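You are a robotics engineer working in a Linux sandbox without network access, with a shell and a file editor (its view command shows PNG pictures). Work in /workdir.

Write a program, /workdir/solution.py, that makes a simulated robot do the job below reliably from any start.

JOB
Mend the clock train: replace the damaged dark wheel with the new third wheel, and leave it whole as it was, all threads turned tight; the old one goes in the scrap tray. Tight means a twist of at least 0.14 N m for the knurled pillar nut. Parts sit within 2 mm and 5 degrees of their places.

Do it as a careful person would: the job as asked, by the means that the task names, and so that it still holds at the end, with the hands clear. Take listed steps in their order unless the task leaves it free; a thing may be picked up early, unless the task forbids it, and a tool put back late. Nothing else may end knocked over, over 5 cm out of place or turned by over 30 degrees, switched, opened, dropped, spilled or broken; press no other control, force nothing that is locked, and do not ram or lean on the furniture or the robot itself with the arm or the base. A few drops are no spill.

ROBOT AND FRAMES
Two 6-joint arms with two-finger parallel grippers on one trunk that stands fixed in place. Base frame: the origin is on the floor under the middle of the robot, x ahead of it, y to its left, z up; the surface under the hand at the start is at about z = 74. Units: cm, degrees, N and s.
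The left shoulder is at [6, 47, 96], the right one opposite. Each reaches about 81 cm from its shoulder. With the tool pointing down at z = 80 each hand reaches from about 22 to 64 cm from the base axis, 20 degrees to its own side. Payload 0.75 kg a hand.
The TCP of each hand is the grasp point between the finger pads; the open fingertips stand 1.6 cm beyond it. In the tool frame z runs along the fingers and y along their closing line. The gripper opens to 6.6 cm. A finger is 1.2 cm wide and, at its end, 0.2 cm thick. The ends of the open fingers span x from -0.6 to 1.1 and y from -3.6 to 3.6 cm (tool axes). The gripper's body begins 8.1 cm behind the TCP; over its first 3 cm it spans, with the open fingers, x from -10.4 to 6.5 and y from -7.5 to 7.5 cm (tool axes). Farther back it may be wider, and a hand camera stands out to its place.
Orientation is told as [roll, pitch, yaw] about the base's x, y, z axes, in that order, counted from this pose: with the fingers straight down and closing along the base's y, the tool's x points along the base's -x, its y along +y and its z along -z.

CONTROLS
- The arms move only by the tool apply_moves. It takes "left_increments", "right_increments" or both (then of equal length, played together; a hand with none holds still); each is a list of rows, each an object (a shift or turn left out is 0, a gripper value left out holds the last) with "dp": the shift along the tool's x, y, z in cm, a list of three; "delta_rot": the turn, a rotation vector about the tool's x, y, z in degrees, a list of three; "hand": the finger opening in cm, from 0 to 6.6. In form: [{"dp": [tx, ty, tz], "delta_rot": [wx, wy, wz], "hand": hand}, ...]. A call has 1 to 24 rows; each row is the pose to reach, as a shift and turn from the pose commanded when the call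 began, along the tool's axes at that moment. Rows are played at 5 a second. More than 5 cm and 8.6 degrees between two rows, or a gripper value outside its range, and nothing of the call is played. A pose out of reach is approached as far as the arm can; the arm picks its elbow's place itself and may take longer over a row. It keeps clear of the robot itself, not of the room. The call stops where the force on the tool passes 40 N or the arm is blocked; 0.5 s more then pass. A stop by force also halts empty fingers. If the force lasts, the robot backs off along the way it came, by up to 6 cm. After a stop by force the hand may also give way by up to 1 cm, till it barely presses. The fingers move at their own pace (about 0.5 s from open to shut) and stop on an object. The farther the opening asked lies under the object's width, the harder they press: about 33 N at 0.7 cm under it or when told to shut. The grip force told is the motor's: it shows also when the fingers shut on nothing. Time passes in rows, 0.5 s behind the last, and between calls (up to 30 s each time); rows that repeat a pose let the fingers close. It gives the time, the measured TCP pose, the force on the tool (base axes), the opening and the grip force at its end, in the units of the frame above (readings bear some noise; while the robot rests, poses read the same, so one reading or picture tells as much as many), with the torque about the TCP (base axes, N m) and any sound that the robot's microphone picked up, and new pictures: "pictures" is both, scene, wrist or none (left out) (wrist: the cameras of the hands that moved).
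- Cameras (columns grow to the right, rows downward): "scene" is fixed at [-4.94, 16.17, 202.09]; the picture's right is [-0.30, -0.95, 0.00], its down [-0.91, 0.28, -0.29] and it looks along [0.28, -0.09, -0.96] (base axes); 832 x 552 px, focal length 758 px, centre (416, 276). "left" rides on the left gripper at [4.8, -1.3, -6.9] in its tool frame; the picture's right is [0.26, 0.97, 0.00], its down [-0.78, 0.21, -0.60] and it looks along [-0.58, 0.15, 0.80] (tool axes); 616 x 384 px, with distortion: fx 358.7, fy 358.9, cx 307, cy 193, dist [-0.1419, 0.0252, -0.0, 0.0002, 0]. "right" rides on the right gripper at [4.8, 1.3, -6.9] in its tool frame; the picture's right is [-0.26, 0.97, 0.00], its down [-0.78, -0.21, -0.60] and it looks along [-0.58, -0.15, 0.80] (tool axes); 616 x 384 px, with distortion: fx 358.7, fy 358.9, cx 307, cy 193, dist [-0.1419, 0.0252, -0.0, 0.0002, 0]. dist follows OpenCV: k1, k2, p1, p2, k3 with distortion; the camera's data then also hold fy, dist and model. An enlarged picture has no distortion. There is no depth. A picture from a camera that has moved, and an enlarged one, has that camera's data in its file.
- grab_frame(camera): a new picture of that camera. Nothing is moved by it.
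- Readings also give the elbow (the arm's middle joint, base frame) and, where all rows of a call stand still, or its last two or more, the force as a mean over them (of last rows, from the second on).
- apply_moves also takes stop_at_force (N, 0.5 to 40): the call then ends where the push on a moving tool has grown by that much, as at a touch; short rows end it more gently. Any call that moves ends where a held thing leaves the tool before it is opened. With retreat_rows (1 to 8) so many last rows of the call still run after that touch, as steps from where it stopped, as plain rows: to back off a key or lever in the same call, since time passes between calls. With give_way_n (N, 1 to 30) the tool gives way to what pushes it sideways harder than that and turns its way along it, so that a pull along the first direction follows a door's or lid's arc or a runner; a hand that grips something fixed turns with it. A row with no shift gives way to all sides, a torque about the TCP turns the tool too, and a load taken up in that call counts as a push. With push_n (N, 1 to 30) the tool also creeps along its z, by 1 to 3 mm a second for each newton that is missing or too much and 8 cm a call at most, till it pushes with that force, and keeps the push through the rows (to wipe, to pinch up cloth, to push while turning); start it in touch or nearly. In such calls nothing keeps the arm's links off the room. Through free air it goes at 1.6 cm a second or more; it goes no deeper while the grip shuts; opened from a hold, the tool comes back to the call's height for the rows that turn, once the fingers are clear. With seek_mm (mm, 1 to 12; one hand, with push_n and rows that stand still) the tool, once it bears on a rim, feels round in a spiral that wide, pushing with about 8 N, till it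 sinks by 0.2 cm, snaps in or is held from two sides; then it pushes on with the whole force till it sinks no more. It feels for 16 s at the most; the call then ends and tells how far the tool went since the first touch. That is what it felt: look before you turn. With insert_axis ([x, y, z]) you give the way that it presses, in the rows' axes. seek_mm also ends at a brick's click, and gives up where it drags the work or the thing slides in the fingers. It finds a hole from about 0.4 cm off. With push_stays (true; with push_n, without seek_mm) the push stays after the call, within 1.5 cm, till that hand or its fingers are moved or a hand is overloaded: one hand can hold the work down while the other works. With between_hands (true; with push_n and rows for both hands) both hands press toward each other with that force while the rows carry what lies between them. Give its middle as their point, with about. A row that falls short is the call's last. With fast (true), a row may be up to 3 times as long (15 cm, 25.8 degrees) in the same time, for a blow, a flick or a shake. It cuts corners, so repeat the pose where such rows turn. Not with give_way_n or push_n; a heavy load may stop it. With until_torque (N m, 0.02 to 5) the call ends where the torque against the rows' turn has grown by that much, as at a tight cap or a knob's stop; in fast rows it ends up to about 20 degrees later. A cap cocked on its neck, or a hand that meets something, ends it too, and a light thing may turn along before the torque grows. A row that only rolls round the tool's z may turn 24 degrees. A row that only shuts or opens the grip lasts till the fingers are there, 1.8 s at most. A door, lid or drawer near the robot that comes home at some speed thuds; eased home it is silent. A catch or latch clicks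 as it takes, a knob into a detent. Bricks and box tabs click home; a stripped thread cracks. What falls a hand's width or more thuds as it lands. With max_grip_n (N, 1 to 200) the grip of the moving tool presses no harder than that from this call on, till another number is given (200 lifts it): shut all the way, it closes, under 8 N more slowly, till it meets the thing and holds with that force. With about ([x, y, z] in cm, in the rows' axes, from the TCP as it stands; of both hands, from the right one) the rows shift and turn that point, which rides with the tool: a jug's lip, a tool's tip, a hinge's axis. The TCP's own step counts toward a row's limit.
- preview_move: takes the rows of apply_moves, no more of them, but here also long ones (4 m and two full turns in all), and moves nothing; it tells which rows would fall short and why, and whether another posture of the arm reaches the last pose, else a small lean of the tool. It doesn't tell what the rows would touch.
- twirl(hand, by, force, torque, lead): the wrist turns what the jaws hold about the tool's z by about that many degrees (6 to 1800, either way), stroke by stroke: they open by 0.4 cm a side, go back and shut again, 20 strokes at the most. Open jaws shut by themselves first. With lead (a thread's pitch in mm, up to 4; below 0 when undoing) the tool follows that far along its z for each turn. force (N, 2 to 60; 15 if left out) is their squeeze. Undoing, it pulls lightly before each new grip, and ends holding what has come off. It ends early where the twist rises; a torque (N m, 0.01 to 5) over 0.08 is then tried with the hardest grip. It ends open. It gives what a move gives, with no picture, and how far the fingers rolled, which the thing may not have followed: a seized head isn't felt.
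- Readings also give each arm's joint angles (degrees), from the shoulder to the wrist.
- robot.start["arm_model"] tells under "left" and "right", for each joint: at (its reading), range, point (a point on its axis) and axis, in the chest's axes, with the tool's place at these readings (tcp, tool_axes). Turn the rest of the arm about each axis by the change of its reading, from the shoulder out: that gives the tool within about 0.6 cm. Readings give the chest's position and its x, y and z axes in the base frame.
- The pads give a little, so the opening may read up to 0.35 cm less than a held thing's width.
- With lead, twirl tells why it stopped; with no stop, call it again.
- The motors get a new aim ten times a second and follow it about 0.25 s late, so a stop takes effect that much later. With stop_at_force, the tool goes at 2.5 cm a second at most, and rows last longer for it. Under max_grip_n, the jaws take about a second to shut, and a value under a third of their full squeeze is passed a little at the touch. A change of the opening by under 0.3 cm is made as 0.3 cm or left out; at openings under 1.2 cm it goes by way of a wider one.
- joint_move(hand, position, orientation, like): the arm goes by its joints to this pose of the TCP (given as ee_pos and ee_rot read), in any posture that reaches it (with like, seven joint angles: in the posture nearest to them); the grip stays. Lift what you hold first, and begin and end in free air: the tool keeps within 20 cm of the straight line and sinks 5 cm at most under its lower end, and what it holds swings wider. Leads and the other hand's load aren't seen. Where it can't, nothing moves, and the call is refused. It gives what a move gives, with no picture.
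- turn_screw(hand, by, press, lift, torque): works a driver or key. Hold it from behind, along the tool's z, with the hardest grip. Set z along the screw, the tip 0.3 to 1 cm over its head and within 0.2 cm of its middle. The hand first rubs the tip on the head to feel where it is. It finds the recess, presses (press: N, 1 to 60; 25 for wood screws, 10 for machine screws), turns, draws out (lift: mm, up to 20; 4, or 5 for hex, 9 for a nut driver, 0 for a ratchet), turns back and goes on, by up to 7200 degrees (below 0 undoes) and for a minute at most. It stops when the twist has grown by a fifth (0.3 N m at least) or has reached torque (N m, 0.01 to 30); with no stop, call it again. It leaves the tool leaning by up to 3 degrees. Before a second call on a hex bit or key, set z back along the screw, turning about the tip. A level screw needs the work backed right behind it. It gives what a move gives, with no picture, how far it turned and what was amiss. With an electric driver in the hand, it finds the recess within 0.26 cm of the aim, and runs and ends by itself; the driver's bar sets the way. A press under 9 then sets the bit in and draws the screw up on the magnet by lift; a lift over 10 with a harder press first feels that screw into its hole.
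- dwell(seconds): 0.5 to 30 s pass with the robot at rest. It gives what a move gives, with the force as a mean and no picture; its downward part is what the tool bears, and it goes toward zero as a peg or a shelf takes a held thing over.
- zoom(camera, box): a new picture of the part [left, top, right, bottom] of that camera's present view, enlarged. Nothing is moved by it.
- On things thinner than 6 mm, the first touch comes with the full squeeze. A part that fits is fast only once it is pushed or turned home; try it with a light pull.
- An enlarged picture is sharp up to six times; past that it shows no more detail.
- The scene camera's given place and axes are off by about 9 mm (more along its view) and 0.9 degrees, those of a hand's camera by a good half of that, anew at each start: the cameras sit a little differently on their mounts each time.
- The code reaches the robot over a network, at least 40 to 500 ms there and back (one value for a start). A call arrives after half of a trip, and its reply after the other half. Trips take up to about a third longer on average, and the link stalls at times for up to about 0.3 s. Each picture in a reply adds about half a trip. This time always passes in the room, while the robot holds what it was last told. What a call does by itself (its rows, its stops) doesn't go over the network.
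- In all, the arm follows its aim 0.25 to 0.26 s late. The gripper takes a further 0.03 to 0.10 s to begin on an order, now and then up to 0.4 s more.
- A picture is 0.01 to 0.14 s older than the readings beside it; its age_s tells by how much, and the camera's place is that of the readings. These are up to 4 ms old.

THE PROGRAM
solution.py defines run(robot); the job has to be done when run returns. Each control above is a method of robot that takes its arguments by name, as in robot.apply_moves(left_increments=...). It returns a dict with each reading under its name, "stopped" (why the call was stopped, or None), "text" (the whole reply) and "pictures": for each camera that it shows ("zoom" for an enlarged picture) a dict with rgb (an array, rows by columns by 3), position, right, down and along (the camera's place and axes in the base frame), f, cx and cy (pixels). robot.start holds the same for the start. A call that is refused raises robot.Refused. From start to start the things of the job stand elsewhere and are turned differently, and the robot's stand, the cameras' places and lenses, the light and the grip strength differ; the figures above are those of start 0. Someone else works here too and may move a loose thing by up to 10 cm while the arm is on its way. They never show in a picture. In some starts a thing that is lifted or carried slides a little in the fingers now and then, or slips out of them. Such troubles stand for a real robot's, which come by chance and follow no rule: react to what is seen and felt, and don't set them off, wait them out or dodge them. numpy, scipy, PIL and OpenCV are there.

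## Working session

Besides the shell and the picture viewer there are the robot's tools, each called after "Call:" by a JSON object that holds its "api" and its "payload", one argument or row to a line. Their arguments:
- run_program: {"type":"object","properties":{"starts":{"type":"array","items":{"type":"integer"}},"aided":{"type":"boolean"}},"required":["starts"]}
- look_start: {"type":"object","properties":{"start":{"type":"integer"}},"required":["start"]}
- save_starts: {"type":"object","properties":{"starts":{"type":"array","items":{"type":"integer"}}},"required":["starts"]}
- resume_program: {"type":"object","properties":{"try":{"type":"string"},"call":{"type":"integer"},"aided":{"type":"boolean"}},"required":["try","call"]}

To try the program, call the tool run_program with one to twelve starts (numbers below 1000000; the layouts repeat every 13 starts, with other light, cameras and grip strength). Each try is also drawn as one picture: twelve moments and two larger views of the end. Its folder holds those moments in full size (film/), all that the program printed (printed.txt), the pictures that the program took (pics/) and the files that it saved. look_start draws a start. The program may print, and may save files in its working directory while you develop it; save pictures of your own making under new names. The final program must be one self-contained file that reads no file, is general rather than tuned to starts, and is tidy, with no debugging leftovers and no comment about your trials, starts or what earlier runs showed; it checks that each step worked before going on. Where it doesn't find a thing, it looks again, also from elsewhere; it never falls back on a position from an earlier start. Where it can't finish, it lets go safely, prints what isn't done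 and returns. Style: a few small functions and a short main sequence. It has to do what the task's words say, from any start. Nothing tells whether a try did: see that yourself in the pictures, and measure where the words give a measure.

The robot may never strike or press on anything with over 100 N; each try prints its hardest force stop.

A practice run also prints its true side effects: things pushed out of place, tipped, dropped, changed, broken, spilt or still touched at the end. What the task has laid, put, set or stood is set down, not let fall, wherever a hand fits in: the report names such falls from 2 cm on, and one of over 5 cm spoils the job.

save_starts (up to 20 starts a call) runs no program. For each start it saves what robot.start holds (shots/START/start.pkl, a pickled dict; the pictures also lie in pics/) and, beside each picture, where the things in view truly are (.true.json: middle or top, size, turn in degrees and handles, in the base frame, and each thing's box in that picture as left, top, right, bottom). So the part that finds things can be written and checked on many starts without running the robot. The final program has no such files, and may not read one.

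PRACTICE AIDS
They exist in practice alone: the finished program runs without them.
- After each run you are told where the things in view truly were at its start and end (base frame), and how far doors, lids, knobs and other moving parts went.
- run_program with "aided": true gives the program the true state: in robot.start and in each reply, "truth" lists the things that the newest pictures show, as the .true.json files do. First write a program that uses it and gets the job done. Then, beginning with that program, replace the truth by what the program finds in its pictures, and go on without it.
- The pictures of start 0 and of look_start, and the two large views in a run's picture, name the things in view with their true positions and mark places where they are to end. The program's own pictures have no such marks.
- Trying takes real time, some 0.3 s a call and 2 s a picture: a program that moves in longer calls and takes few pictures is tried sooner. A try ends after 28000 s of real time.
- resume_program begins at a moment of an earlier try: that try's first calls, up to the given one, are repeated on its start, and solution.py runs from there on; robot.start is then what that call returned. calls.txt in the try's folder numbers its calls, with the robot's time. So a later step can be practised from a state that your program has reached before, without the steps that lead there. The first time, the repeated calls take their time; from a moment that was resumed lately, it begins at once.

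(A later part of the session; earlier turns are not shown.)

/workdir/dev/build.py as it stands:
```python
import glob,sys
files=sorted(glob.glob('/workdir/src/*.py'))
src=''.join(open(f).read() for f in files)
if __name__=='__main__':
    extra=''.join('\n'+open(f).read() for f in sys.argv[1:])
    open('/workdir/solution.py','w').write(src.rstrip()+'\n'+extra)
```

View /tmp/a.png

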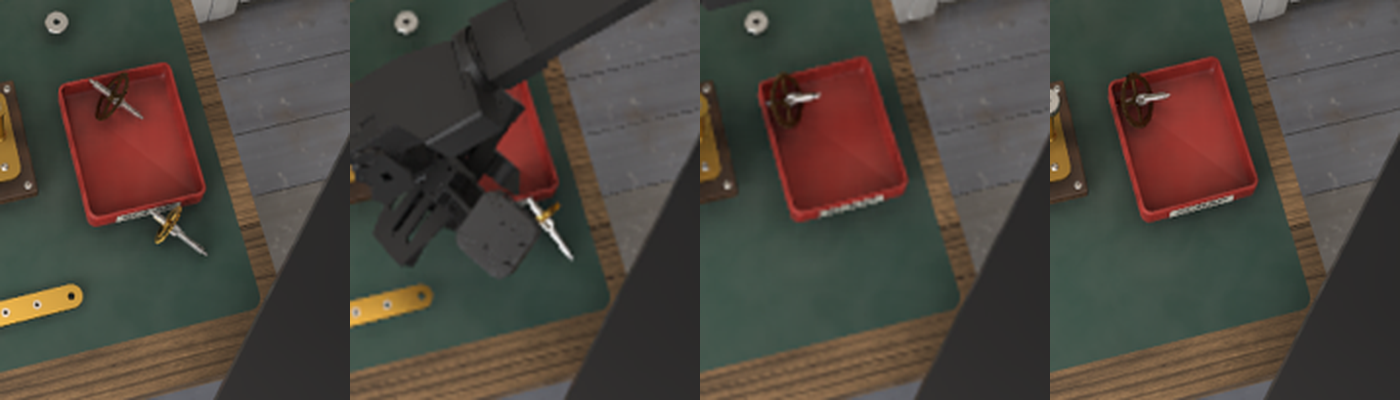

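```bash
cd /workdir && cat src/50_bench.py
```

```text
# ---------------------------------------------------------------- the things and the table

class Thing:
    """Something on the table: it has a shape, the rests in which it may lie, and a pose once it is found."""
    rests, pose, half_height, wobble, feet, least_edges = (np.eye(4),), None, 0, (1, 1, 8), np.zeros((1, 3)), 50
    astray = lodged = False

    def guesses(self, place):
        """For each rest, the ways in which it may lie at a place."""
        return [[spun(azimuth, (*place[:2], TABLE)) @ rest for azimuth in self.azimuths] for rest in self.rests]

    def middle(self, pose):
        return carry(pose, UP * self.half_height)

    def borne_out(self, view, pose):
        """The pose in which it lies by its marks, when its outline fits a view in the given one; or None."""
        return pose

    @property
    def bulk(self):
        """The room that it takes up."""
        return as_seen(self.shape, self.pose, self.pose[:3, 3] + UP * 50).moved(self.pose)


class Movement(Thing):
    name, azimuths = 'movement', range(0, 180, 8)

    def __init__(self):
        self.fitted = {*ARBORS, 'bridge', *PILLARS}

    def shape(self, eye, up):
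        return movement_shape(self.fitted)


class Tray(Thing):
    name, azimuths, floor = 'scrap tray', range(0, 180, 15), .4

    def shape(self, eye, up):
        return Shape([('red', slab(5.5, 6.5, .4, 0, 2.4))])

    def holds(self, place):
        return np.all(np.abs(carry(inverse(self.pose), place)[:2]) < (5, 6))

    @property
    def bulk(self):
        walls = [slab(.3, 6.5, .1, 0, 2.4) + (side * 5.2, 0, 0) for side in (-1, 1)]
        walls += [slab(5.5, .3, .1, 0, 2.4) + (0, side * 6.2, 0) for side in (-1, 1)]
        return Shape([('red', solid) for solid in walls + [slab(5.5, 6.5, .4, 0, self.floor)]]).moved(self.pose)


class Part(Thing):
    """A part of the movement, with the ways to hold it. A grasp is the tool's pose in the part's frame.

    Held at one of its leans, the part can be fitted; the other holds only serve to move it. It meets its hole
    or stud at the height entry over its seat, and is clear of all at the height lift. The fingers dig so much
    deeper than the grasp, if nothing is in their way. Where no hold fits, fingertips that stand drag_gap apart
    draw it away, at the height drag_lift. After a mishap it is doubtful till it is picked up again.
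    """
    spins = seat_spins = range(0, 360, 15)
    worn = doubtful = flipped = False
    other_holds, twist, sidestep, dig, step_back, look_back, roll, drag_gap, drag_lift = (), 1.5, 0, 0, 5, 0, 0, 0, 0

    def __init__(self, name, key, movement, place):
        self.name, self.key = name, key
        self.pose = self.seat = movement.pose @ frame(position=place)
        self.fitted = True

    @property
    def seated(self):
        """Its pose while it is fitted."""
        return self.seat

    def grasp(self, spin, lean, height=None):
        point = self.pad_point(lean)
        corner = (FINGERTIP + (.5, 0, 0) - point)[[0, 2]] @ heading(90 - abs(lean))[:2]
        return tool_pose(UP * (height or self.lowest_hold + corner), spin, lean, point)

    def pad_point(self, lean):
        return FINGERTIP

    def outline(self, pose):
        """The points on the table that it and the fingers round it need, when it lies in a pose."""
        return carry(spun(bearing(pose[:3, 0]), (*self.middle(pose)[:2], TABLE)), self.footprint)

    def touches(self):
        """The tool poses in which the fingertips can draw it away: on its top."""
        top = np.r_[self.middle(self.pose)[:2], self.bulk.points[:, 2].max()]
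        return [tool_pose(top, yaw, lean, FINGERTIP) for lean in (0, 15, 30, 45) for yaw in range(0, 360, 30)]

    def tipping(self, grasp):
        """How it is turned from its usual rest as it is set down with a grasp."""
        return np.eye(4)

    def blindness(self, poses):
        """How badly the camera would make the part out over its seat, from each of the tool poses."""
        return 0

    def seen_in(self, hand, view, pose):
        """Its pose, which is about the given one, as the camera of the hand that holds it shows it; or None."""
        view = view.without(fingers_shape(hand.gap).moved(hand.pose))
        return between_pads(view, self.shape, pose, hand.pose, (0, -10, 10))


class Nut(Part):
    """undone counts its turns from tight; after so many TURNS it only rests on its stud."""
    PITCH, TURNS, undone, look_back = .1, 6, 0, 18
    shape = staticmethod(nut_shape)
    width, opening, lowest_hold, half_height, least_edges = 2.16, 3.3, .27, .7, 16
    entry, lift, leans, azimuths = STUD_TOP - NUT_SEAT, 3., (0, 15, 23, 30, 37), range(0, 180, 15)
    footprint, feet = circle(1.7, 0), np.vstack([circle(.65, 0), cylinder(1.08, .3, 1.4)])
    rests = np.eye(4), frame(turn([0, 180, 0]), UP * 1.4), frame(turn([0, 90, 0]), (-.7, 0, 1.08))
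    other_holds = [(way * lean, .8) for lean in (57, 72, 90, 142) for way in (-1, 1)]

    def guesses(self, place):
        upright, upside_down, on_side = super().guesses(place)
        return [upright[:1], upside_down[:1], on_side] if self.astray else [upright[:1]]

    def borne_out(self, view, pose):
        """Where the end toward the camera is plain, it has no collar. On its side it has to stand out all round."""
        middle = carry(pose, UP * .85)
        if abs(pose[2, 2]) > .5:
            rings = middle + [circle(radius, .55) for radius in np.arange(.5, .83, .04)]
            light = sample(view.rgb.mean(2), view.project(rings))
            plain = not self.astray or np.median(np.ptp(light, axis=0)) < .125 * light.mean()
            return pose if plain == (pose[2, 2] > 0) else swung(pose, middle, pose[:3, 0] * 180)
        to_eye = view.pose[:3, 3] - middle
        toward, away = sorted((pose, swung(pose, middle, UP * 180)), key=lambda each: each[:3, 2] @ to_eye)
        face, collar = circle(.88, .3)[[4, 5, 6, 18, 19, 20]], circle(.6, .1)[[9, 10, 11, 13, 14, 15]]
        plain = view.colour(carry(toward, collar))[0] < 1.35 * view.colour(carry(toward, face))[0]
        return None if view.share(middle + circle(2, 0), 'steel') > .25 else away if plain else toward

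    @property
    def seated(self):
        return shifted(self.seat, UP * self.PITCH * np.clip(self.undone, 0, self.TURNS))

    def pad_point(self, lean):
        """Leaning pads reach past the stud, so that the knurl lies on them with all its height."""
        return FINGERTIP + ((lean / 100, 0, 0) if abs(lean) < 45 else (0, 0, -.5 if abs(lean) < 120 else -.1))

    def tipping(self, grasp):
        """Taken from its side or from below, it is set on its rim, and tips into the nearest rest by itself."""
        lean = angle(grasp[:3, 2], -UP)
        tipped = swung(np.eye(4), UP * self.half_height, (0, (lean - 36) * (lean > 45), 0))
        return shifted(tipped, -UP * carry(tipped, self.feet)[:, 2].min())

    def seen_in(self, hand, view, pose):
        """Only its top shows well, which tells the line of sight but neither the distance nor a tilt."""
        if angle(pose[:3, 2], -hand.pose[:3, 2]) > 45:
            return None
        colour = ' '.join(f'{value:.0f}' for value in view.colour(carry(pose, circle(.68, 1.4))))
        middle = carry(pose, UP * 1.4)
        top = Shape([(colour, circle(1, 1.4)), ('no ' + colour, circle(.32, 1.4))]).moved(pose)
        slide, score = best_slide(view, top, view.project(top.points), 25, 1)
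        eye = view.pose[:3, 3]
        seen = eye + unit(view.ray(view.project(middle) + slide)) * np.linalg.norm(middle - eye)
        return shifted(pose, seen - middle) if score > .2 else None


class Bridge(Part):
    width, opening, lowest_hold, half_height = 2., 3.4, .05, .2
    entry, lift, leans, azimuths = STUD_TOP - BRIDGE_SEAT, 4.5, (0, 12, 24), range(0, 360, 6)
    spins, seat_spins, twist, dig = (0, 180), (0,), .5, .4
    footprint = np.vstack([lattice((-9.7, -1, 0), (9.7, 1, 0)), lattice((-1, -1.8, 0), (1, 1.8, 0))])

    def shape(self, eye, up):
        return bridge_shape() + Shape([('no bright', circle(.17, .4, x)) for x in ARBORS.values()])

    def grasp(self, spin, lean, off_middle=None):
        return shifted(super().grasp(spin, lean), (off_middle or 0, 0, 0))

    def borne_out(self, view, pose):
        """Its long edges fit anywhere along it, so its pivot holes have to show. They have steel rims only on top."""
        rings = [[carry(pose, circle(radius, .4, x)) for radius in (.03, .12, .3, .7)] for x in ARBORS.values()]
        pixels = view.project(np.array(rings))
        _, green, blue = np.moveaxis(sample(view.rgb, pixels)[sample(view.valid, pixels)[:, :3].all((1, 2))] + 4, -1, 0)
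        if len(green) < 2 or np.any(green[:, :2].min((1, 2)) > .5 * np.median(green[:, 3], 1)):
            return None
        rim, body = np.median(np.log(green / blue), 2).mean(0)[2:]
        self.flipped = self.astray and rim > .6 * body
        return pose

    def seen_in(self, hand, view, pose):
        """Its edges are lost against the brass behind it, but its jewels always show between the fingers."""
        return between_pads(view, jewels_shape, pose, hand.pose, (0, -4, 4, -8, 8, -13, 13, -18, 18))


class Wheel(Part):
    width, opening, half_height, wobble, sidestep, step_back, least_edges = .6, 1.6, 3.3, (10, 10, 10), .2, 0, 62
    entry, lift, leans, azimuths = PLATE_TOP - WHEEL_SEAT, 8., (27, 34, 20), range(0, 360, 10)
    roll, look_back, drag_gap, drag_lift = 12, 28, 2, 3
    other_holds = [(-27, None)] + [(way * lean, height) for way in (-1, 1) for lean, height in (
        (45, None), (60, None), (75, None), (88, 5.5), (88, 1.5), (105, 1.5), (120, 1.5))]
    footprint = np.vstack([lattice((-3, -.8, 0), (3, .8, 0)), lattice((-1, -2.5, 0), (1.8, 2.5, 0))])

    def __init__(self, name, key, movement, worn=False):
        super().__init__(name, key, movement, (ARBORS[key], 0, WHEEL_SEAT))
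        radius, low, high = DISCS[key]
        self.worn, self.lowest_hold = worn, high + .5
        self.studs = Shape([(None, cylinder(.35, BRIDGE_SEAT, STUD_TOP, x)) for x in PILLARS]).moved(movement.pose)
        self.feet = np.vstack([circle(.15, 0), cylinder(radius, low, high), UP * 6.6])
        self.rests = [self.lying(tilt, height) for tilt, height in (
            (np.degrees(np.arctan2(low, radius - .15)), .13), (np.degrees(np.arctan2(6.6 - high, -radius)), None),
            (30, .1), (45, .1))]

    @staticmethod
    def lying(tilt, height):
        """The wheel tipped over by so much, with its middle over the origin; on its top pivot without a height."""
        axis = turn([0, tilt, 0])[:, 2]
        return frame(turn([0, tilt, 0]), (-3.3 * axis[0], 0, -6.6 * axis[2] if height is None else height))

    def shape(self, eye, up):
        return wheel_shape(self.key, 'dark' if self.worn else 'bright', eye)

    def pad_point(self, lean):
        """The more the arbor crosses the pads, the farther back it has to lie."""
        return FINGERTIP - UP * max(56 - abs(90 - abs(lean)), 0) / 100

    def touches(self):
        """The fingertips are astride the top of its rim."""
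        (radius, low, high), axis = DISCS[self.key], self.pose[:3, 2]
        top = carry(self.pose, UP * (low + high) / 2) + (radius - .6) * unit(UP - axis * axis[2])
        return [tool_pose(top, bearing(axis) + side, lean, FINGERTIP)
                for lean in range(-45, 46, 15) for side in (-90, 90)]

    def tipping(self, grasp):
        """Held from beyond its lower end, it is set on its rim, and tips into its rest by itself."""
        radius, low, _ = DISCS[self.key]
        return swung(np.eye(4), np.array([radius, 0, low]), (0, 20 * (grasp[2, 2] > .1), 0))

    def blindness(self, poses):
        """Seen along the train, it has brass behind it."""
        return 1.5 * (poses[:, :3, 1] @ self.seat[:3, 1]) ** 4

    def standing_pose(self, views):
        """How it leans in its hole, and how clearly the bright top of its arbor shows that."""
        foot, tilts = carry(self.seat, UP * self.entry), lattice((-15, -15, 0), (15, 15, 0), .7)
        tilts = tilts[np.linalg.norm(tilts, axis=1) < 16.5]
        tops = foot + 5.4 * turn(tilts)[:, None, :, 2] + circle(.2, 0)
        gleam = np.mean([view.without(self.studs).gleam(tops + .15 * unit((view.pose[:3, 3] - foot) * [1, 1, 0]))
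                         for view in views], (0, 2))
        best = np.argmax(gleam - np.linalg.norm(tilts, axis=1) / 100)
        return swung(self.seat, foot, tilts[best]), gleam[best]

    def lodged_pose(self, views, room):
        """How it lies among some points in the room, and how clearly its arbor's gleam in several views shows that.

        Random lines through the brightest points are scored, and the best are varied by less and less.
        """
        heights, random = np.arange(-.6, 7.3, .4), np.random.default_rng(0)
        steel = (np.abs(heights - self.half_height) < 3.4) & (np.abs(heights - DISCS[self.key][2]) > .3)
        points = room[np.argsort(-sum(view.gleam(room) for view in views))[:1000]].repeat(80, 0)
        axes = unit(random.normal(size=points.shape))
        ends = points - axes * random.uniform(0, 6.6, (len(axes), 1))
        for spread in (.4, .3, .2, .15, .1, .05, 0):
            lines = ends[:, None] + axes[:, None] * heights[:, None]
            _, aside, up = carry(inverse(self.seat), ends + self.half_height * axes).T
            broadside = [1 - (axes @ unit(points[0] - view.pose[:3, 3])) ** 2 for view in views]
            scores = np.mean(np.array([view.gleam(lines) @ (2 * steel - 1) for view in views]) * broadside, 0)
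            scores *= (axes[:, 2] < .94) * (np.abs(aside) < 6.5) * (up < 5.4) / steel.sum()
            best = np.argsort(-scores)[:300].repeat(30)
            ends, tops = (lines[best, k] + spread * random.normal(size=(len(best), 3)) for k in (0, -1))
            axes = unit(tops - ends)
            ends = ends - axes * heights[0]
        return frame(Rotation.align_vectors(axes[:1], [UP])[0].as_matrix(), ends[0]), scores.max()


class Bench:
    """The table as the scene camera shows it, in square cells: the mat, and how high leaflets and blocks may stand."""
    CELL, CORNER, SIZE, BLOCK = .25, np.array([0, -70]), (380, 560), 2.

    def __init__(self, view, movement):
        self.places = np.dstack(np.mgrid[:self.SIZE[0], :self.SIZE[1]]) * self.CELL + self.CORNER
        pixels = view.project(np.dstack([self.places, np.full(self.SIZE, TABLE)]))
        colours, seen = sample(view.rgb, pixels), sample(view.valid, pixels)
        mat, paper, wood = (likeness(colours, name) * seen > .5 for name in ('mat', 'paper', 'wood'))
        offsets, away = self.places - movement[:2, 3], movement[:2, 1] * np.sign(movement[:2, 1] @ movement[:2, 3])
        self.mat = self.closed(mat, 3)
        leaflets = self.slopes(self.closed(paper & (offsets @ away > 6), 5), offsets)
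        blocks = self.blocks(wood, (np.linalg.norm(offsets, axis=2) < 36) & (leaflets == 0))
        self.heights = np.maximum(leaflets, self.BLOCK * blocks)
        self.tops = self.BLOCK * self.closed(blocks, 7, cv2.MORPH_ERODE)

    @staticmethod
    def closed(mask, size, kind=cv2.MORPH_CLOSE):
        return cv2.morphologyEx(mask.astype(np.uint8), kind, np.ones((size, size), np.uint8))

    def blocks(self, wood, near):
        """The broad patches of wood on the mat."""
        inside = np.zeros(self.SIZE, np.uint8)
        paint(inside, np.argwhere(self.closed(self.mat * near, 9, cv2.MORPH_OPEN))[:, ::-1], 0, 1)
        return cv2.morphologyEx(inside * wood, cv2.MORPH_OPEN, cv2.getStructuringElement(cv2.MORPH_ELLIPSE, (17, 17)))

    def slopes(self, paper, offsets):
        """Each large sheet of paper is taken for a leaflet that rises steeply from its edge nearest the movement."""
        heights = np.zeros(self.SIZE)
        for contour in cv2.findContours(paper, cv2.RETR_EXTERNAL, cv2.CHAIN_APPROX_SIMPLE)[0]:
            if cv2.contourArea(contour) * self.CELL ** 2 > 150:
                inside = self.closed(cv2.fillPoly(np.zeros_like(paper), [contour], 1), 41) > 0
                nearest = offsets[inside][np.linalg.norm(offsets[inside], axis=1).argmin()]
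                heights[inside] = np.clip(2.9 * (offsets[inside] - nearest) @ unit(nearest), 1, 28)
        return heights

    def cells(self, points):
        return np.clip((points[..., :2] - self.CORNER) / self.CELL + .5, 0, np.array(self.SIZE) - 1).astype(int)

    def read(self, layer, points):
        cells = self.cells(points)
        return layer[cells[..., 0], cells[..., 1]]

    def widened(self, layer, by):
        return cv2.dilate(layer, np.ones((2 * round(by / self.CELL) + 1,) * 2, np.uint8))


class Relief:
    """The bench with the known shapes on it, as the gripper has to keep clear of it, with so much to spare.

    room is how far the free mat reaches round each cell. The fingers keep over the known heights, and the
    gripper's body over the rough ones, which allow for clutter wherever there is no mat.
    """
    CLUTTER = 3.

    def __init__(self, bench, shapes, spare):
        self.bench, self.spare, tops = bench, spare, np.zeros(bench.SIZE, np.float32)
        solids = [corners for shape in shapes for _, corners in shape.solids]
        for corners in sorted(solids, key=lambda corners: corners[:, 2].max()):
            paint(tops, bench.cells(corners)[:, ::-1], 0, corners[:, 2].max() - TABLE)
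        self.room = cv2.distanceTransform(bench.mat * (tops == 0), cv2.DIST_L2, 5) * bench.CELL
        tops = np.maximum(tops, bench.heights)
        tops[bench.places[..., 0] < TRUNK_FRONT - 2.5] = TRUNK_TOP - TABLE
        self.known = bench.widened(tops, .25 + spare)
        self.rough = bench.widened(np.maximum(tops, self.CLUTTER * (bench.mat == 0)), 1 + spare)

    def height_over(self, layer, points):
        return np.min(points[..., 2] - self.bench.read(layer, points), -1) - TABLE

    def clears(self, poses, gap, margin=-.1):
        """Whether the gripper keeps over what is under it, at a pose or at each of several."""
        fingers = self.height_over(self.known, carry(poses, finger_points(round(gap, 1))))
        return np.minimum(fingers, self.height_over(self.rough, carry(poses, GRIPPER_BODY)) - .9 - self.spare) > margin

    def allows(self, hand, pose, gap, margin=-.1, bend=17):
        """Whether a hand can take a pose with its elbow and wrist bent, and clear of the things and the robot."""
        joints = hand.joints_for(pose) if self.clears(pose, gap, margin) else None
        bent = joints is not None and joints[2] > bend + 4 * self.spare and joints[4] > 12
        return bent and hand.clear_of_trunk(joints, gap, .6 * self.spare)

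    def workable(self, hand, pose, part, rise):
        """Whether a hand can come down on a part from so high."""
        above = shifted(pose, UP * rise)
        return self.allows(hand, pose, part.opening) and self.allows(hand, above, part.opening, bend=14)

    def passable(self, hand, start, end):
        """Whether the way between two sets of joint angles leads through free air."""
        points = np.vstack([hand.lowest_points(), GRIPPER_BODY])
        return all(self.height_over(self.rough, carry(hand.pose_at(joints), points)) > 1.2
                   and hand.clear_of_trunk(joints, hand.gap) for joints in np.linspace(start, end, 25)[1:-1])
```

```bash
cd /workdir && python3 dev/build.py && cp solution.py keep/final_063.py && wc -l solution.py && awk 'length>120' solution.py | wc -l; python3 -m pyflakes solution.py 2>&1 | head; head -30 solution.py
```

```text
2228 solution.py
0
python3.13: No module named pyflakes
"""Mends the clock train: changes the damaged third wheel for the new one.

Both pillar nuts, the bridge and the escape wheel, which overlaps the third wheel, are laid on the mat. The
damaged wheel goes into the scrap tray, the new one into its place, and the rest is put back in reverse order.

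Units are cm, degrees and N. Poses are 4 x 4 matrices. The hands find their true place by fitting the
outlines of the movement, of their own fingers and of the part that they hold to their camera's picture.
"""
import contextlib
import copy
import functools

import cv2
import numpy as np
from scipy.spatial.transform import Rotation

UP = np.array([0., 0., 1.])
TOOL_DOWN = np.diag([-1., 1., -1.])


class Failed(Exception):
    """A step did not work."""


class Lost(Failed):
    """A part left the fingers."""


# ---------------------------------------------------------------- geometry
```

Call:
{"api": "run_program", "payload": {
  "starts": [212,213,214,215,216,217,218,219,220,221,222,223]
}}

```text
start 212: the program ran to its end; ended at 916 s after 458 calls; force stops 0; side effects: none; picture: runs/063_start212/film.png
truly, at the start (base frame, cm): spring barrel middle [38.5, 8.2, 78.9], turned -90.0 degrees; centre wheel middle [38.5, 4.5, 78.9], turned -90.0 degrees; third wheel middle [28.4, 9.8, 75.7], turned 100.0 degrees; escape wheel middle [38.5, -1.6, 78.9], turned -90.0 degrees; train bridge middle [38.5, 4.0, 81.8], turned -90.0 degrees; knurled pillar nut middle [38.5, 12.7, 82.7], turned -90.0 degrees; knurled pillar nut middle [38.5, -4.7, 82.7], turned -90.0 degrees; damaged dark wheel middle [38.5, 1.2, 78.9], turned -90.0 degrees; scrap top [42.8, -13.3, 74.4], turned -91.0 degrees; scrap tray middle [42.8, -13.3, 75.2], turned -91.0 degrees; wheel block middle [36.0, 23.0, 75.0], turned -90.0 degrees; leaflet middle [66.9, 10.4, 87.3], turned -98.0 degrees; sweep hand middle [25.5, 43.5, 76.1], turned -90.0 degrees
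truly, at the end (base frame, cm): spring barrel middle [38.5, 8.2, 78.9], turned -90.0 degrees; centre wheel middle [38.5, 4.5, 78.9], turned -90.0 degrees; third wheel middle [38.5, 1.2, 78.9], turned 39.0 degrees; escape wheel middle [38.5, -1.6, 78.9], turned -178.0 degrees; train bridge middle [38.5, 4.0, 81.8], turned -90.0 degrees; knurled pillar nut middle [38.5, 12.7, 82.7], turned -29.0 degrees; knurled pillar nut middle [38.5, -4.7, 82.7], turned -118.0 degrees; damaged dark wheel middle [42.8, -13.1, 76.1], turned 154.0 degrees; scrap top [42.8, -13.3, 74.4], turned -91.0 degrees; glazed clock bezel middle [42.0, 54.5, 74.7], turned -90.0 degrees; long clock hand middle [25.9, 49.0, 76.0], turned -90.0 degrees; sweep hand middle [25.5, 43.5, 76.1], turned -90.0 degrees; hour stud middle [27.9, 59.8, 76.1], turned -90.0 degrees; short clock hand middle [25.0, 54.5, 76.0], turned -90.0 degrees; hands board middle [25.7, 53.0, 75.0], turned -90.0 degrees; hour stud middle [23.5, 59.8, 76.1], turned -90.0 degrees
Trying again: the first pillar nut slipped out of the fingers.
Trying again: the escape wheel slipped out of the fingers.

start 213: the program ran to its end; ended at 759 s after 410 calls; force stops 0; side effects: none; picture: runs/063_start213/film.png
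truly, at the start (base frame, cm): spring barrel middle [38.5, -1.8, 78.9], turned -90.0 degrees; centre wheel middle [38.5, -5.5, 78.9], turned -90.0 degrees; third wheel middle [33.7, 23.4, 75.7], turned 78.0 degrees; escape wheel middle [38.5, -11.6, 78.9], turned -90.0 degrees; train bridge middle [38.5, -6.0, 81.8], turned -90.0 degrees; knurled pillar nut middle [38.5, 2.7, 82.7], turned -90.0 degrees; knurled pillar nut middle [38.5, -14.7, 82.7], turned -90.0 degrees; damaged dark wheel middle [38.5, -8.8, 78.9], turned -90.0 degrees; scrap top [35.5, -26.5, 74.4], turned -90.0 degrees; wheel block middle [36.0, 13.0, 75.0], turned -90.0 degrees; scrap tray middle [35.5, -26.5, 75.2], turned -90.0 degrees; sweep hand middle [25.5, 33.5, 76.1], turned -90.0 degrees; leaflet middle [65.5, -8.2, 87.3], turned -99.0 degrees; long clock hand middle [25.9, 39.0, 76.0], turned -90.0 degrees; hands board middle [25.7, 43.0, 75.0], turned -90.0 degrees; glazed clock bezel middle [42.0, 44.5, 74.7], turned -90.0 degrees
truly, at the end (base frame, cm): spring barrel middle [38.5, -1.8, 78.9], turned -90.0 degrees; centre wheel middle [38.5, -5.5, 78.9], turned -90.0 degrees; third wheel middle [38.5, -8.7, 78.9], turned -10.0 degrees; escape wheel middle [38.5, -11.6, 78.9], turned -116.0 degrees; train bridge middle [38.5, -6.0, 81.8], turned -90.0 degrees; knurled pillar nut middle [38.5, 2.7, 82.7], turned -21.0 degrees; knurled pillar nut middle [38.5, -14.7, 82.7], turned -57.0 degrees; damaged dark wheel middle [35.7, -26.6, 76.1], turned -144.0 degrees; scrap top [35.5, -26.5, 74.4], turned -90.0 degrees; glazed clock bezel middle [42.0, 44.5, 74.7], turned -90.0 degrees; hour stud middle [27.9, 49.8, 76.1], turned -90.0 degrees; leaflet middle [66.4, 63.5, 87.3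], turned -90.0 degrees; wooden clock case middle [42.9, 63.5, 75.1], turned -90.0 degrees; hour stud middle [23.5, 49.8, 76.1], turned -90.0 degrees; short clock hand middle [25.0, 44.5, 76.0], turned -90.0 degrees; scrap tray middle [35.5, -26.5, 75.2], turned -90.0 degrees

start 214: the program ran to its end; ended at 784 s after 399 calls; force stops 0; side effects: none; picture: runs/063_start214/film.png
truly, at the start (base frame, cm): spring barrel middle [38.5, 8.2, 78.9], turned -90.0 degrees; centre wheel middle [38.5, 4.5, 78.9], turned -90.0 degrees; third wheel middle [47.5, 6.8, 75.7], turned -34.0 degrees; escape wheel middle [38.5, -1.6, 78.9], turned -90.0 degrees; train bridge middle [38.5, 4.0, 81.8], turned -90.0 degrees; knurled pillar nut middle [38.5, 12.7, 82.7], turned -90.0 degrees; knurled pillar nut middle [38.5, -4.7, 82.7], turned -90.0 degrees; damaged dark wheel middle [38.5, 1.2, 78.9], turned -90.0 degrees; scrap top [35.5, -16.5, 74.4], turned -90.0 degrees; wheel block middle [36.0, 23.0, 75.0], turned -90.0 degrees; scrap tray middle [35.5, -16.5, 75.2], turned -90.0 degrees; leaflet middle [67.4, 8.0, 87.3], turned -86.0 degrees; sweep hand middle [25.5, 43.5, 76.1], turned -90.0 degrees; glazed clock bezel middle [42.0, 54.5, 74.7], turned -90.0 degrees; hands board middle [25.7, 53.0, 75.0], turned -90.0 degrees
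truly, at the end (base frame, cm): spring barrel middle [38.5, 8.2, 78.9], turned -90.0 degrees; centre wheel middle [38.5, 4.5, 78.9], turned -90.0 degrees; third wheel middle [38.5, 1.3, 78.9], turned 31.0 degrees; escape wheel middle [38.5, -1.6, 78.9], turned -162.0 degrees; train bridge middle [38.5, 4.0, 81.8], turned -90.0 degrees; knurled pillar nut middle [38.5, 12.7, 82.7], turned 73.0 degrees; knurled pillar nut middle [38.5, -4.7, 82.7], turned -49.0 degrees; damaged dark wheel middle [35.4, -16.4, 76.1], turned -116.0 degrees; scrap top [35.5, -16.5, 74.4], turned -90.0 degrees; glazed clock bezel middle [42.0, 54.5, 74.7], turned -90.0 degrees; sweep hand middle [25.5, 43.5, 76.1], turned -90.0 degrees; hands board middle [25.7, 53.0, 75.0], turned -90.0 degrees; wheel block middle [36.0, 23.0, 75.0], turned -90.0 degrees

start 215: the program ran to its end; ended at 958 s after 444 calls; force stops 0; side effects: none; picture: runs/063_start215/film.png
truly, at the start (base frame, cm): spring barrel middle [50.7, -10.8, 78.9], turned -135.0 degrees; centre wheel middle [48.1, -13.5, 78.9], turned -135.0 degrees; third wheel middle [42.4, -2.3, 75.7], turned -130.0 degrees; escape wheel middle [43.8, -17.7, 78.9], turned -135.0 degrees; train bridge middle [47.7, -13.8, 81.8], turned -135.0 degrees; knurled pillar nut middle [53.9, -7.6, 82.7], turned -135.0 degrees; knurled pillar nut middle [41.6, -19.9, 82.7], turned -135.0 degrees; damaged dark wheel middle [45.8, -15.7, 78.9], turned -135.0 degrees; scrap top [36.9, -27.3, 74.4], turned 47.0 degrees; scrap tray middle [36.9, -27.3, 75.2], turned 47.0 degrees; wheel block middle [59.4, 1.4, 75.0], turned -135.0 degrees
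truly, at the end (base frame, cm): spring barrel middle [50.7, -10.8, 78.9], turned -135.0 degrees; centre wheel middle [48.1, -13.5, 78.9], turned -135.0 degrees; third wheel middle [45.8, -15.8, 78.9], turned 13.0 degrees; escape wheel middle [43.8, -17.7, 78.9], turned 175.0 degrees; train bridge middle [47.8, -13.8, 81.8], turned -135.0 degrees; knurled pillar nut middle [53.9, -7.6, 82.7], turned -129.0 degrees; knurled pillar nut middle [41.6, -19.9, 82.7], turned -63.0 degrees; damaged dark wheel middle [36.8, -27.4, 76.1], turned 121.0 degrees; scrap top [36.9, -27.3, 74.4], turned 47.0 degrees; scrap tray middle [36.9, -27.3, 75.2], turned 47.0 degrees; leaflet middle [73.3, -25.6, 87.3], turned -136.0 degrees

start 216: the program ran to its end; ended at 1034 s after 435 calls; force stops 0; side effects: none; picture: runs/063_start216/film.png
truly, at the start (base frame, cm): spring barrel middle [50.7, -10.8, 78.9], turned -135.0 degrees; centre wheel middle [48.1, -13.5, 78.9], turned -135.0 degrees; third wheel middle [32.9, -16.9, 75.7], turned -64.0 degrees; escape wheel middle [43.8, -17.8, 78.9], turned -135.0 degrees; train bridge middle [47.7, -13.8, 81.8], turned -135.0 degrees; knurled pillar nut middle [53.9, -7.6, 82.7], turned -135.0 degrees; knurled pillar nut middle [41.6, -19.9, 82.7], turned -135.0 degrees; damaged dark wheel middle [45.8, -15.8, 78.9], turned -135.0 degrees; scrap top [31.1, -26.2, 74.4], turned -135.0 degrees; scrap tray middle [31.1, -26.2, 75.2], turned -135.0 degrees; leaflet middle [59.1, -30.3, 87.3], turned -133.0 degrees; wheel block middle [59.4, 1.4, 75.0], turned -135.0 degrees
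truly, at the end (base frame, cm): spring barrel middle [50.7, -10.8, 78.9], turned -135.0 degrees; centre wheel middle [48.1, -13.5, 78.9], turned -135.0 degrees; third wheel middle [45.8, -15.7, 78.9], turned 145.0 degrees; escape wheel middle [43.8, -17.8, 78.9], turned 176.0 degrees; train bridge middle [47.7, -13.8, 81.8], turned -135.0 degrees; knurled pillar nut middle [53.9, -7.6, 82.7], turned -153.0 degrees; knurled pillar nut middle [41.6, -19.9, 82.7], turned -107.0 degrees; damaged dark wheel middle [31.2, -26.1, 76.2], turned -90.0 degrees; scrap top [31.1, -26.2, 74.4], turned -135.0 degrees; leaflet middle [59.1, -30.3, 87.3], turned -133.0 degrees; scrap tray middle [31.1, -26.2, 75.2], turned -135.0 degrees

start 217: the program ran to its end; ended at 922 s after 435 calls; force stops 0; side effects: none; picture: runs/063_start217/film.png
truly, at the start (base frame, cm): spring barrel middle [50.7, -10.8, 78.9], turned -135.0 degrees; centre wheel middle [48.1, -13.5, 78.9], turned -135.0 degrees; third wheel middle [38.3, -9.0, 75.7], turned -97.0 degrees; escape wheel middle [43.8, -17.8, 78.9], turned -135.0 degrees; train bridge middle [47.7, -13.8, 81.8], turned -135.0 degrees; knurled pillar nut middle [53.9, -7.6, 82.7], turned -135.0 degrees; knurled pillar nut middle [41.6, -19.9, 82.7], turned -135.0 degrees; damaged dark wheel middle [45.8, -15.8, 78.9], turned -135.0 degrees; scrap top [36.3, -27.9, 74.4], turned 133.0 degrees; scrap tray middle [36.3, -27.9, 75.2], turned 133.0 degrees; wheel block middle [59.4, 1.4, 75.0], turned -135.0 degrees
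truly, at the end (base frame, cm): spring barrel middle [50.7, -10.8, 78.9], turned -135.0 degrees; centre wheel middle [48.1, -13.5, 78.9], turned -135.0 degrees; third wheel middle [45.8, -15.8, 78.9], turned 17.0 degrees; escape wheel middle [43.8, -17.8, 78.9], turned 169.0 degrees; train bridge middle [47.7, -13.8, 81.8], turned -135.0 degrees; knurled pillar nut middle [53.9, -7.6, 82.7], turned -95.0 degrees; knurled pillar nut middle [41.6, -19.9, 82.7], turned -95.0 degrees; damaged dark wheel middle [36.5, -27.8, 76.1], turned -45.0 degrees; scrap top [36.3, -27.9, 74.4], turned 133.0 degrees; scrap tray middle [36.3, -27.9, 75.2], turned 133.0 degrees

start 218: the program ran to its end; ended at 1273 s after 582 calls; force stops 0; side effects: none; picture: runs/063_start218/film.png
truly, at the start (base frame, cm): spring barrel middle [54.2, -7.3, 78.9], turned -135.0 degrees; centre wheel middle [51.6, -9.9, 78.9], turned -135.0 degrees; third wheel middle [51.5, 0.7, 75.8], turned 143.0 degrees; escape wheel middle [47.3, -14.2, 78.9], turned -135.0 degrees; train bridge middle [51.3, -10.3, 81.8], turned -135.0 degrees; knurled pillar nut middle [57.4, -4.1, 82.7], turned -135.0 degrees; knurled pillar nut middle [45.1, -16.4, 82.7], turned -135.0 degrees; damaged dark wheel middle [49.3, -12.2, 78.9], turned -135.0 degrees; scrap top [34.6, -22.6, 74.4], turned -135.0 degrees; scrap tray middle [34.6, -22.6, 75.2], turned -135.0 degrees; leaflet middle [70.8, -20.6, 87.3], turned -127.0 degrees
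truly, at the end (base frame, cm): spring barrel middle [54.2, -7.3, 78.9], turned -135.0 degrees; centre wheel middle [51.6, -9.9, 78.9], turned -135.0 degrees; third wheel middle [49.3, -12.2, 78.9], turned 77.0 degrees; escape wheel middle [47.3, -14.2, 78.9], turned 170.0 degrees; train bridge middle [51.3, -10.2, 81.8], turned -135.0 degrees; knurled pillar nut middle [57.4, -4.1, 82.7], turned -110.0 degrees; knurled pillar nut middle [45.1, -16.4, 82.7], turned -104.0 degrees; damaged dark wheel middle [34.7, -22.7, 76.1], turned -90.0 degrees; scrap top [34.6, -22.6, 74.4], turned -135.0 degrees; scrap tray middle [34.6, -22.6, 75.2], turned -135.0 degrees

start 219: the program ran to its end; ended at 758 s after 372 calls; force stops 0; side effects: none; picture: runs/063_start219/film.png
truly, at the start (base frame, cm): spring barrel middle [38.5, 8.2, 78.9], turned -90.0 degrees; centre wheel middle [38.5, 4.5, 78.9], turned -90.0 degrees; third wheel middle [43.9, 7.3, 76.9], turned 176.0 degrees; escape wheel middle [38.5, -1.6, 78.9], turned -90.0 degrees; train bridge middle [38.5, 4.0, 81.8], turned -90.0 degrees; knurled pillar nut middle [38.5, 12.7, 82.7], turned -90.0 degrees; knurled pillar nut middle [38.5, -4.7, 82.7], turned -90.0 degrees; damaged dark wheel middle [38.5, 1.2, 78.9], turned -90.0 degrees; scrap top [35.5, -16.5, 74.4], turned -90.0 degrees; wheel block middle [36.0, 23.0, 75.0], turned -90.0 degrees; scrap tray middle [35.5, -16.5, 75.2], turned -90.0 degrees; leaflet middle [62.0, 15.7, 87.3], turned -85.0 degrees; sweep hand middle [25.5, 43.5, 76.1], turned -90.0 degrees
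truly, at the end (base frame, cm): spring barrel middle [38.5, 8.2, 78.9], turned -90.0 degrees; centre wheel middle [38.5, 4.5, 78.9], turned -90.0 degrees; third wheel middle [38.5, 1.2, 78.9], turned -44.0 degrees; escape wheel middle [38.5, -1.6, 78.9], turned -108.0 degrees; train bridge middle [38.5, 4.0, 81.8], turned -90.0 degrees; knurled pillar nut middle [38.5, 12.7, 82.7], turned -8.0 degrees; knurled pillar nut middle [38.5, -4.7, 82.7], turned 9.0 degrees; damaged dark wheel middle [35.5, -16.5, 76.1], turned -116.0 degrees; scrap top [35.5, -16.5, 74.4], turned -90.0 degrees; glazed clock bezel middle [42.0, 54.5, 74.7], turned -90.0 degrees; long clock hand middle [25.9, 49.0, 76.0], turned -90.0 degrees; sweep hand middle [25.5, 43.5, 76.1], turned -90.0 degrees; short clock hand middle [25.0, 54.5, 76.0], turned -90.0 degrees; hands board middle [25.7, 53.0, 75.0], turned -90.0 degrees; wheel block middle [36.0, 23.0, 75.0], turned -90.0 degrees; leaflet middle [66.4, 73.5, 87.3], turned -90.0 degrees

start 220: the program ran to its end; ended at 805 s after 410 calls; force stops 0; side effects: none; picture: runs/063_start220/film.png
truly, at the start (base frame, cm): spring barrel middle [38.5, 8.2, 78.9], turned -90.0 degrees; centre wheel middle [38.5, 4.5, 78.9], turned -90.0 degrees; third wheel middle [48.9, 17.0, 75.7], turned 48.0 degrees; escape wheel middle [38.5, -1.6, 78.9], turned -90.0 degrees; train bridge middle [38.5, 4.0, 81.8], turned -90.0 degrees; knurled pillar nut middle [38.5, 12.7, 82.7], turned -90.0 degrees; knurled pillar nut middle [38.5, -4.7, 82.7], turned -90.0 degrees; damaged dark wheel middle [38.5, 1.2, 78.9], turned -90.0 degrees; scrap top [35.5, -16.5, 74.4], turned -90.0 degrees; scrap tray middle [35.5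, -16.5, 75.2], turned -90.0 degrees; wheel block middle [36.0, 23.0, 75.0], turned -90.0 degrees; sweep hand middle [25.5, 43.5, 76.1], turned -90.0 degrees
truly, at the end (base frame, cm): spring barrel middle [38.5, 8.2, 78.9], turned -90.0 degrees; centre wheel middle [38.5, 4.5, 78.9], turned -90.0 degrees; third wheel middle [38.5, 1.2, 78.9], turned 26.0 degrees; escape wheel middle [38.5, -1.6, 78.9], turned -60.0 degrees; train bridge middle [38.5, 4.0, 81.8], turned -90.0 degrees; knurled pillar nut middle [38.5, 12.7, 82.7], turned -30.0 degrees; knurled pillar nut middle [38.5, -4.7, 82.7], turned -26.0 degrees; damaged dark wheel middle [35.4, -16.4, 76.1], turned -131.0 degrees; scrap top [35.5, -16.5, 74.4], turned -90.0 degrees; glazed clock bezel middle [42.0, 54.5, 74.7], turned -90.0 degrees; long clock hand middle [25.9, 49.0, 76.0], turned -90.0 degrees; sweep hand middle [25.5, 43.5, 76.1], turned -90.0 degrees; hands board middle [25.7, 53.0, 75.0], turned -90.0 degrees; wheel block middle [36.0, 23.0, 75.0], turned -90.0 degrees; leaflet middle [66.4, 73.5, 87.3], turned -90.0 degrees

start 221: the program ran to its end; ended at 1231 s after 708 calls; force stops 0; side effects: none; picture: runs/063_start221/film.png
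truly, at the start (base frame, cm): spring barrel middle [38.5, 8.2, 78.9], turned -90.0 degrees; centre wheel middle [38.5, 4.5, 78.9], turned -90.0 degrees; third wheel middle [30.8, 17.0, 75.7], turned 88.0 degrees; escape wheel middle [38.5, -1.6, 78.9], turned -90.0 degrees; train bridge middle [38.5, 4.0, 81.8], turned -90.0 degrees; knurled pillar nut middle [38.5, 12.7, 82.7], turned -90.0 degrees; knurled pillar nut middle [38.5, -4.7, 82.7], turned -90.0 degrees; damaged dark wheel middle [38.5, 1.3, 78.9], turned -90.0 degrees; scrap top [35.5, -16.5, 74.4], turned -90.0 degrees; scrap tray middle [35.5, -16.5, 75.2], turned -90.0 degrees; wheel block middle [36.0, 23.0, 75.0], turned -90.0 degrees; leaflet middle [60.8, 6.8, 87.3], turned -101.0 degrees; sweep hand middle [25.5, 43.5, 76.1], turned -90.0 degrees
truly, at the end (base frame, cm): spring barrel middle [38.5, 8.2, 78.9], turned -90.0 degrees; centre wheel middle [38.5, 4.5, 78.9], turned -90.0 degrees; third wheel middle [38.5, 1.3, 78.9], turned -33.0 degrees; escape wheel middle [38.5, -1.6, 78.9], turned 35.0 degrees; train bridge middle [38.5, 4.1, 81.8], turned -90.0 degrees; knurled pillar nut middle [38.5, 12.7, 82.7], turned 63.0 degrees; knurled pillar nut middle [38.5, -4.7, 82.7], turned -142.0 degrees; damaged dark wheel middle [36.1, -16.3, 76.1], turned 173.0 degrees; scrap top [35.5, -16.5, 74.4], turned -90.0 degrees; wheel block middle [36.0, 23.0, 75.0], turned -90.0 degrees
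Trying again: the escape wheel slipped out of the fingers.
Trying again: the escape wheel could not be picked up.
Trying again: the escape wheel could not be picked up.

start 222: the program ran to its end; ended at 817 s after 416 calls; force stops 0; side effects: none; picture: runs/063_start222/film.png
truly, at the start (base frame, cm): spring barrel middle [38.5, 8.2, 78.9], turned -90.0 degrees; centre wheel middle [38.5, 4.5, 78.9], turned -90.0 degrees; third wheel middle [46.3, -2.5, 75.8], turned 167.0 degrees; escape wheel middle [38.5, -1.6, 78.9], turned -90.0 degrees; train bridge middle [38.5, 4.0, 81.8], turned -90.0 degrees; knurled pillar nut middle [38.5, 12.7, 82.7], turned -90.0 degrees; knurled pillar nut middle [38.5, -4.7, 82.7], turned -90.0 degrees; damaged dark wheel middle [38.5, 1.2, 78.9], turned -90.0 degrees; scrap top [35.5, -16.5, 74.4], turned -90.0 degrees; wheel block middle [36.0, 23.0, 75.0], turned -90.0 degrees; scrap tray middle [35.5, -16.5, 75.2], turned -90.0 degrees; leaflet middle [68.1, 7.6, 87.3], turned -86.0 degrees; sweep hand middle [25.5, 43.5, 76.1], turned -90.0 degrees; long clock hand middle [25.9, 49.0, 76.0], turned -90.0 degrees
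truly, at the end (base frame, cm): spring barrel middle [38.5, 8.2, 78.9], turned -90.0 degrees; centre wheel middle [38.5, 4.5, 78.9], turned -90.0 degrees; third wheel middle [38.5, 1.2, 78.9], turned -91.0 degrees; escape wheel middle [38.5, -1.6, 78.9], turned -66.0 degrees; train bridge middle [38.5, 4.0, 81.8], turned -90.0 degrees; knurled pillar nut middle [38.5, 12.7, 82.7], turned -162.0 degrees; knurled pillar nut middle [38.5, -4.7, 82.7], turned -28.0 degrees; damaged dark wheel middle [35.5, -16.5, 76.1], turned -116.0 degrees; scrap top [35.5, -16.5, 74.4], turned -90.0 degrees; glazed clock bezel middle [42.0, 54.5, 74.7], turned -90.0 degrees; long clock hand middle [25.9, 49.0, 76.0], turned -90.0 degrees; hour stud middle [27.9, 59.8, 76.1], turned -90.0 degrees; sweep hand middle [25.5, 43.5, 76.1], turned -90.0 degrees; short clock hand middle [25.0, 54.5, 76.0], turned -90.0 degrees; hands board middle [25.7, 53.0, 75.0], turned -90.0 degrees; hour stud middle [23.5, 59.8, 76.1], turned -90.0 degrees

start 223: the program ran to its end; ended at 1065 s after 505 calls; force stops 0; side effects: none; picture: runs/063_start223/film.png
truly, at the start (base frame, cm): spring barrel middle [54.2, -7.3, 78.9], turned -135.0 degrees; centre wheel middle [51.6, -9.9, 78.9], turned -135.0 degrees; third wheel middle [50.6, 18.2, 75.7], turned 56.0 degrees; escape wheel middle [47.3, -14.2, 78.9], turned -135.0 degrees; train bridge middle [51.3, -10.3, 81.8], turned -135.0 degrees; knurled pillar nut middle [57.4, -4.1, 82.7], turned -135.0 degrees; knurled pillar nut middle [45.1, -16.4, 82.7], turned -135.0 degrees; damaged dark wheel middle [49.3, -12.2, 78.9], turned -135.0 degrees; scrap top [34.6, -22.6, 74.4], turned -135.0 degrees; scrap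 tray middle [34.6, -22.6, 75.2], turned -135.0 degrees; leaflet middle [72.5, -24.0, 87.3], turned -151.0 degrees; wheel block middle [55.7, 10.5, 75.0], turned -129.0 degrees
truly, at the end (base frame, cm): spring barrel middle [54.2, -7.3, 78.9], turned -135.0 degrees; centre wheel middle [51.6, -9.9, 78.9], turned -135.0 degrees; third wheel middle [49.3, -12.2, 78.9], turned -14.0 degrees; escape wheel middle [47.3, -14.2, 78.9], turned 150.0 degrees; train bridge middle [51.2, -10.3, 81.8], turned -135.0 degrees; knurled pillar nut middle [57.4, -4.1, 82.7], turned -70.0 degrees; knurled pillar nut middle [45.1, -16.4, 82.7], turned -102.0 degrees; damaged dark wheel middle [34.7, -22.7, 76.1], turned -90.0 degrees; scrap top [34.6, -22.6, 74.4], turned -135.0 degrees; scrap tray middle [34.6, -22.6, 75.2], turned -135.0 degrees; leaflet middle [72.5, -24.0, 87.3], turned -151.0 degrees
```

```bash
cd /workdir; ls runs/063_start212; for d in runs/063_start2*; do echo "$d: $(cat $d/printed.txt | tr '\n' '|' | cut -c1-300)"; done; grep -n "until_torque" runs/063_start212/calls.txt | tail -8 | cut -c1-400
```

```text
calls.txt
film
film.png
pics
printed.txt
solution.py
runs/063_start212: Trying again: the first pillar nut slipped out of the fingers.|Trying again: the escape wheel slipped out of the fingers.|
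runs/063_start213: 
runs/063_start214: 
runs/063_start215: 
runs/063_start216: 
runs/063_start217: 
runs/063_start218: 
runs/063_start219: 
runs/063_start220: 
runs/063_start221: Trying again: the escape wheel slipped out of the fingers.|Trying again: the escape wheel could not be picked up.|Trying again: the escape wheel could not be picked up.|
runs/063_start222: 
runs/063_start223: 
```

```bash
cd /workdir && python3 -c "
from PIL import Image, ImageDraw
import glob
out=Image.new('RGB',(1600,900))
for i,d in enumerate(sorted(glob.glob('runs/063_start2*'))):
    f=sorted(glob.glob(d+'/film/*.png'))[-1]; im=Image.open(f); w,h=im.size
    im=im.crop((int(w*.12),int(h*.32),int(w*.72),int(h*1.0))).resize((400,300),Image.LANCZOS)
    ImageDraw.Draw(im).text((4,4),d[-3:],fill=(255,255,0))
    out.paste(im,(400*(i%4),300*(i//4)))
out.save('/tmp/a.png')"
```

```text
(no output)
```

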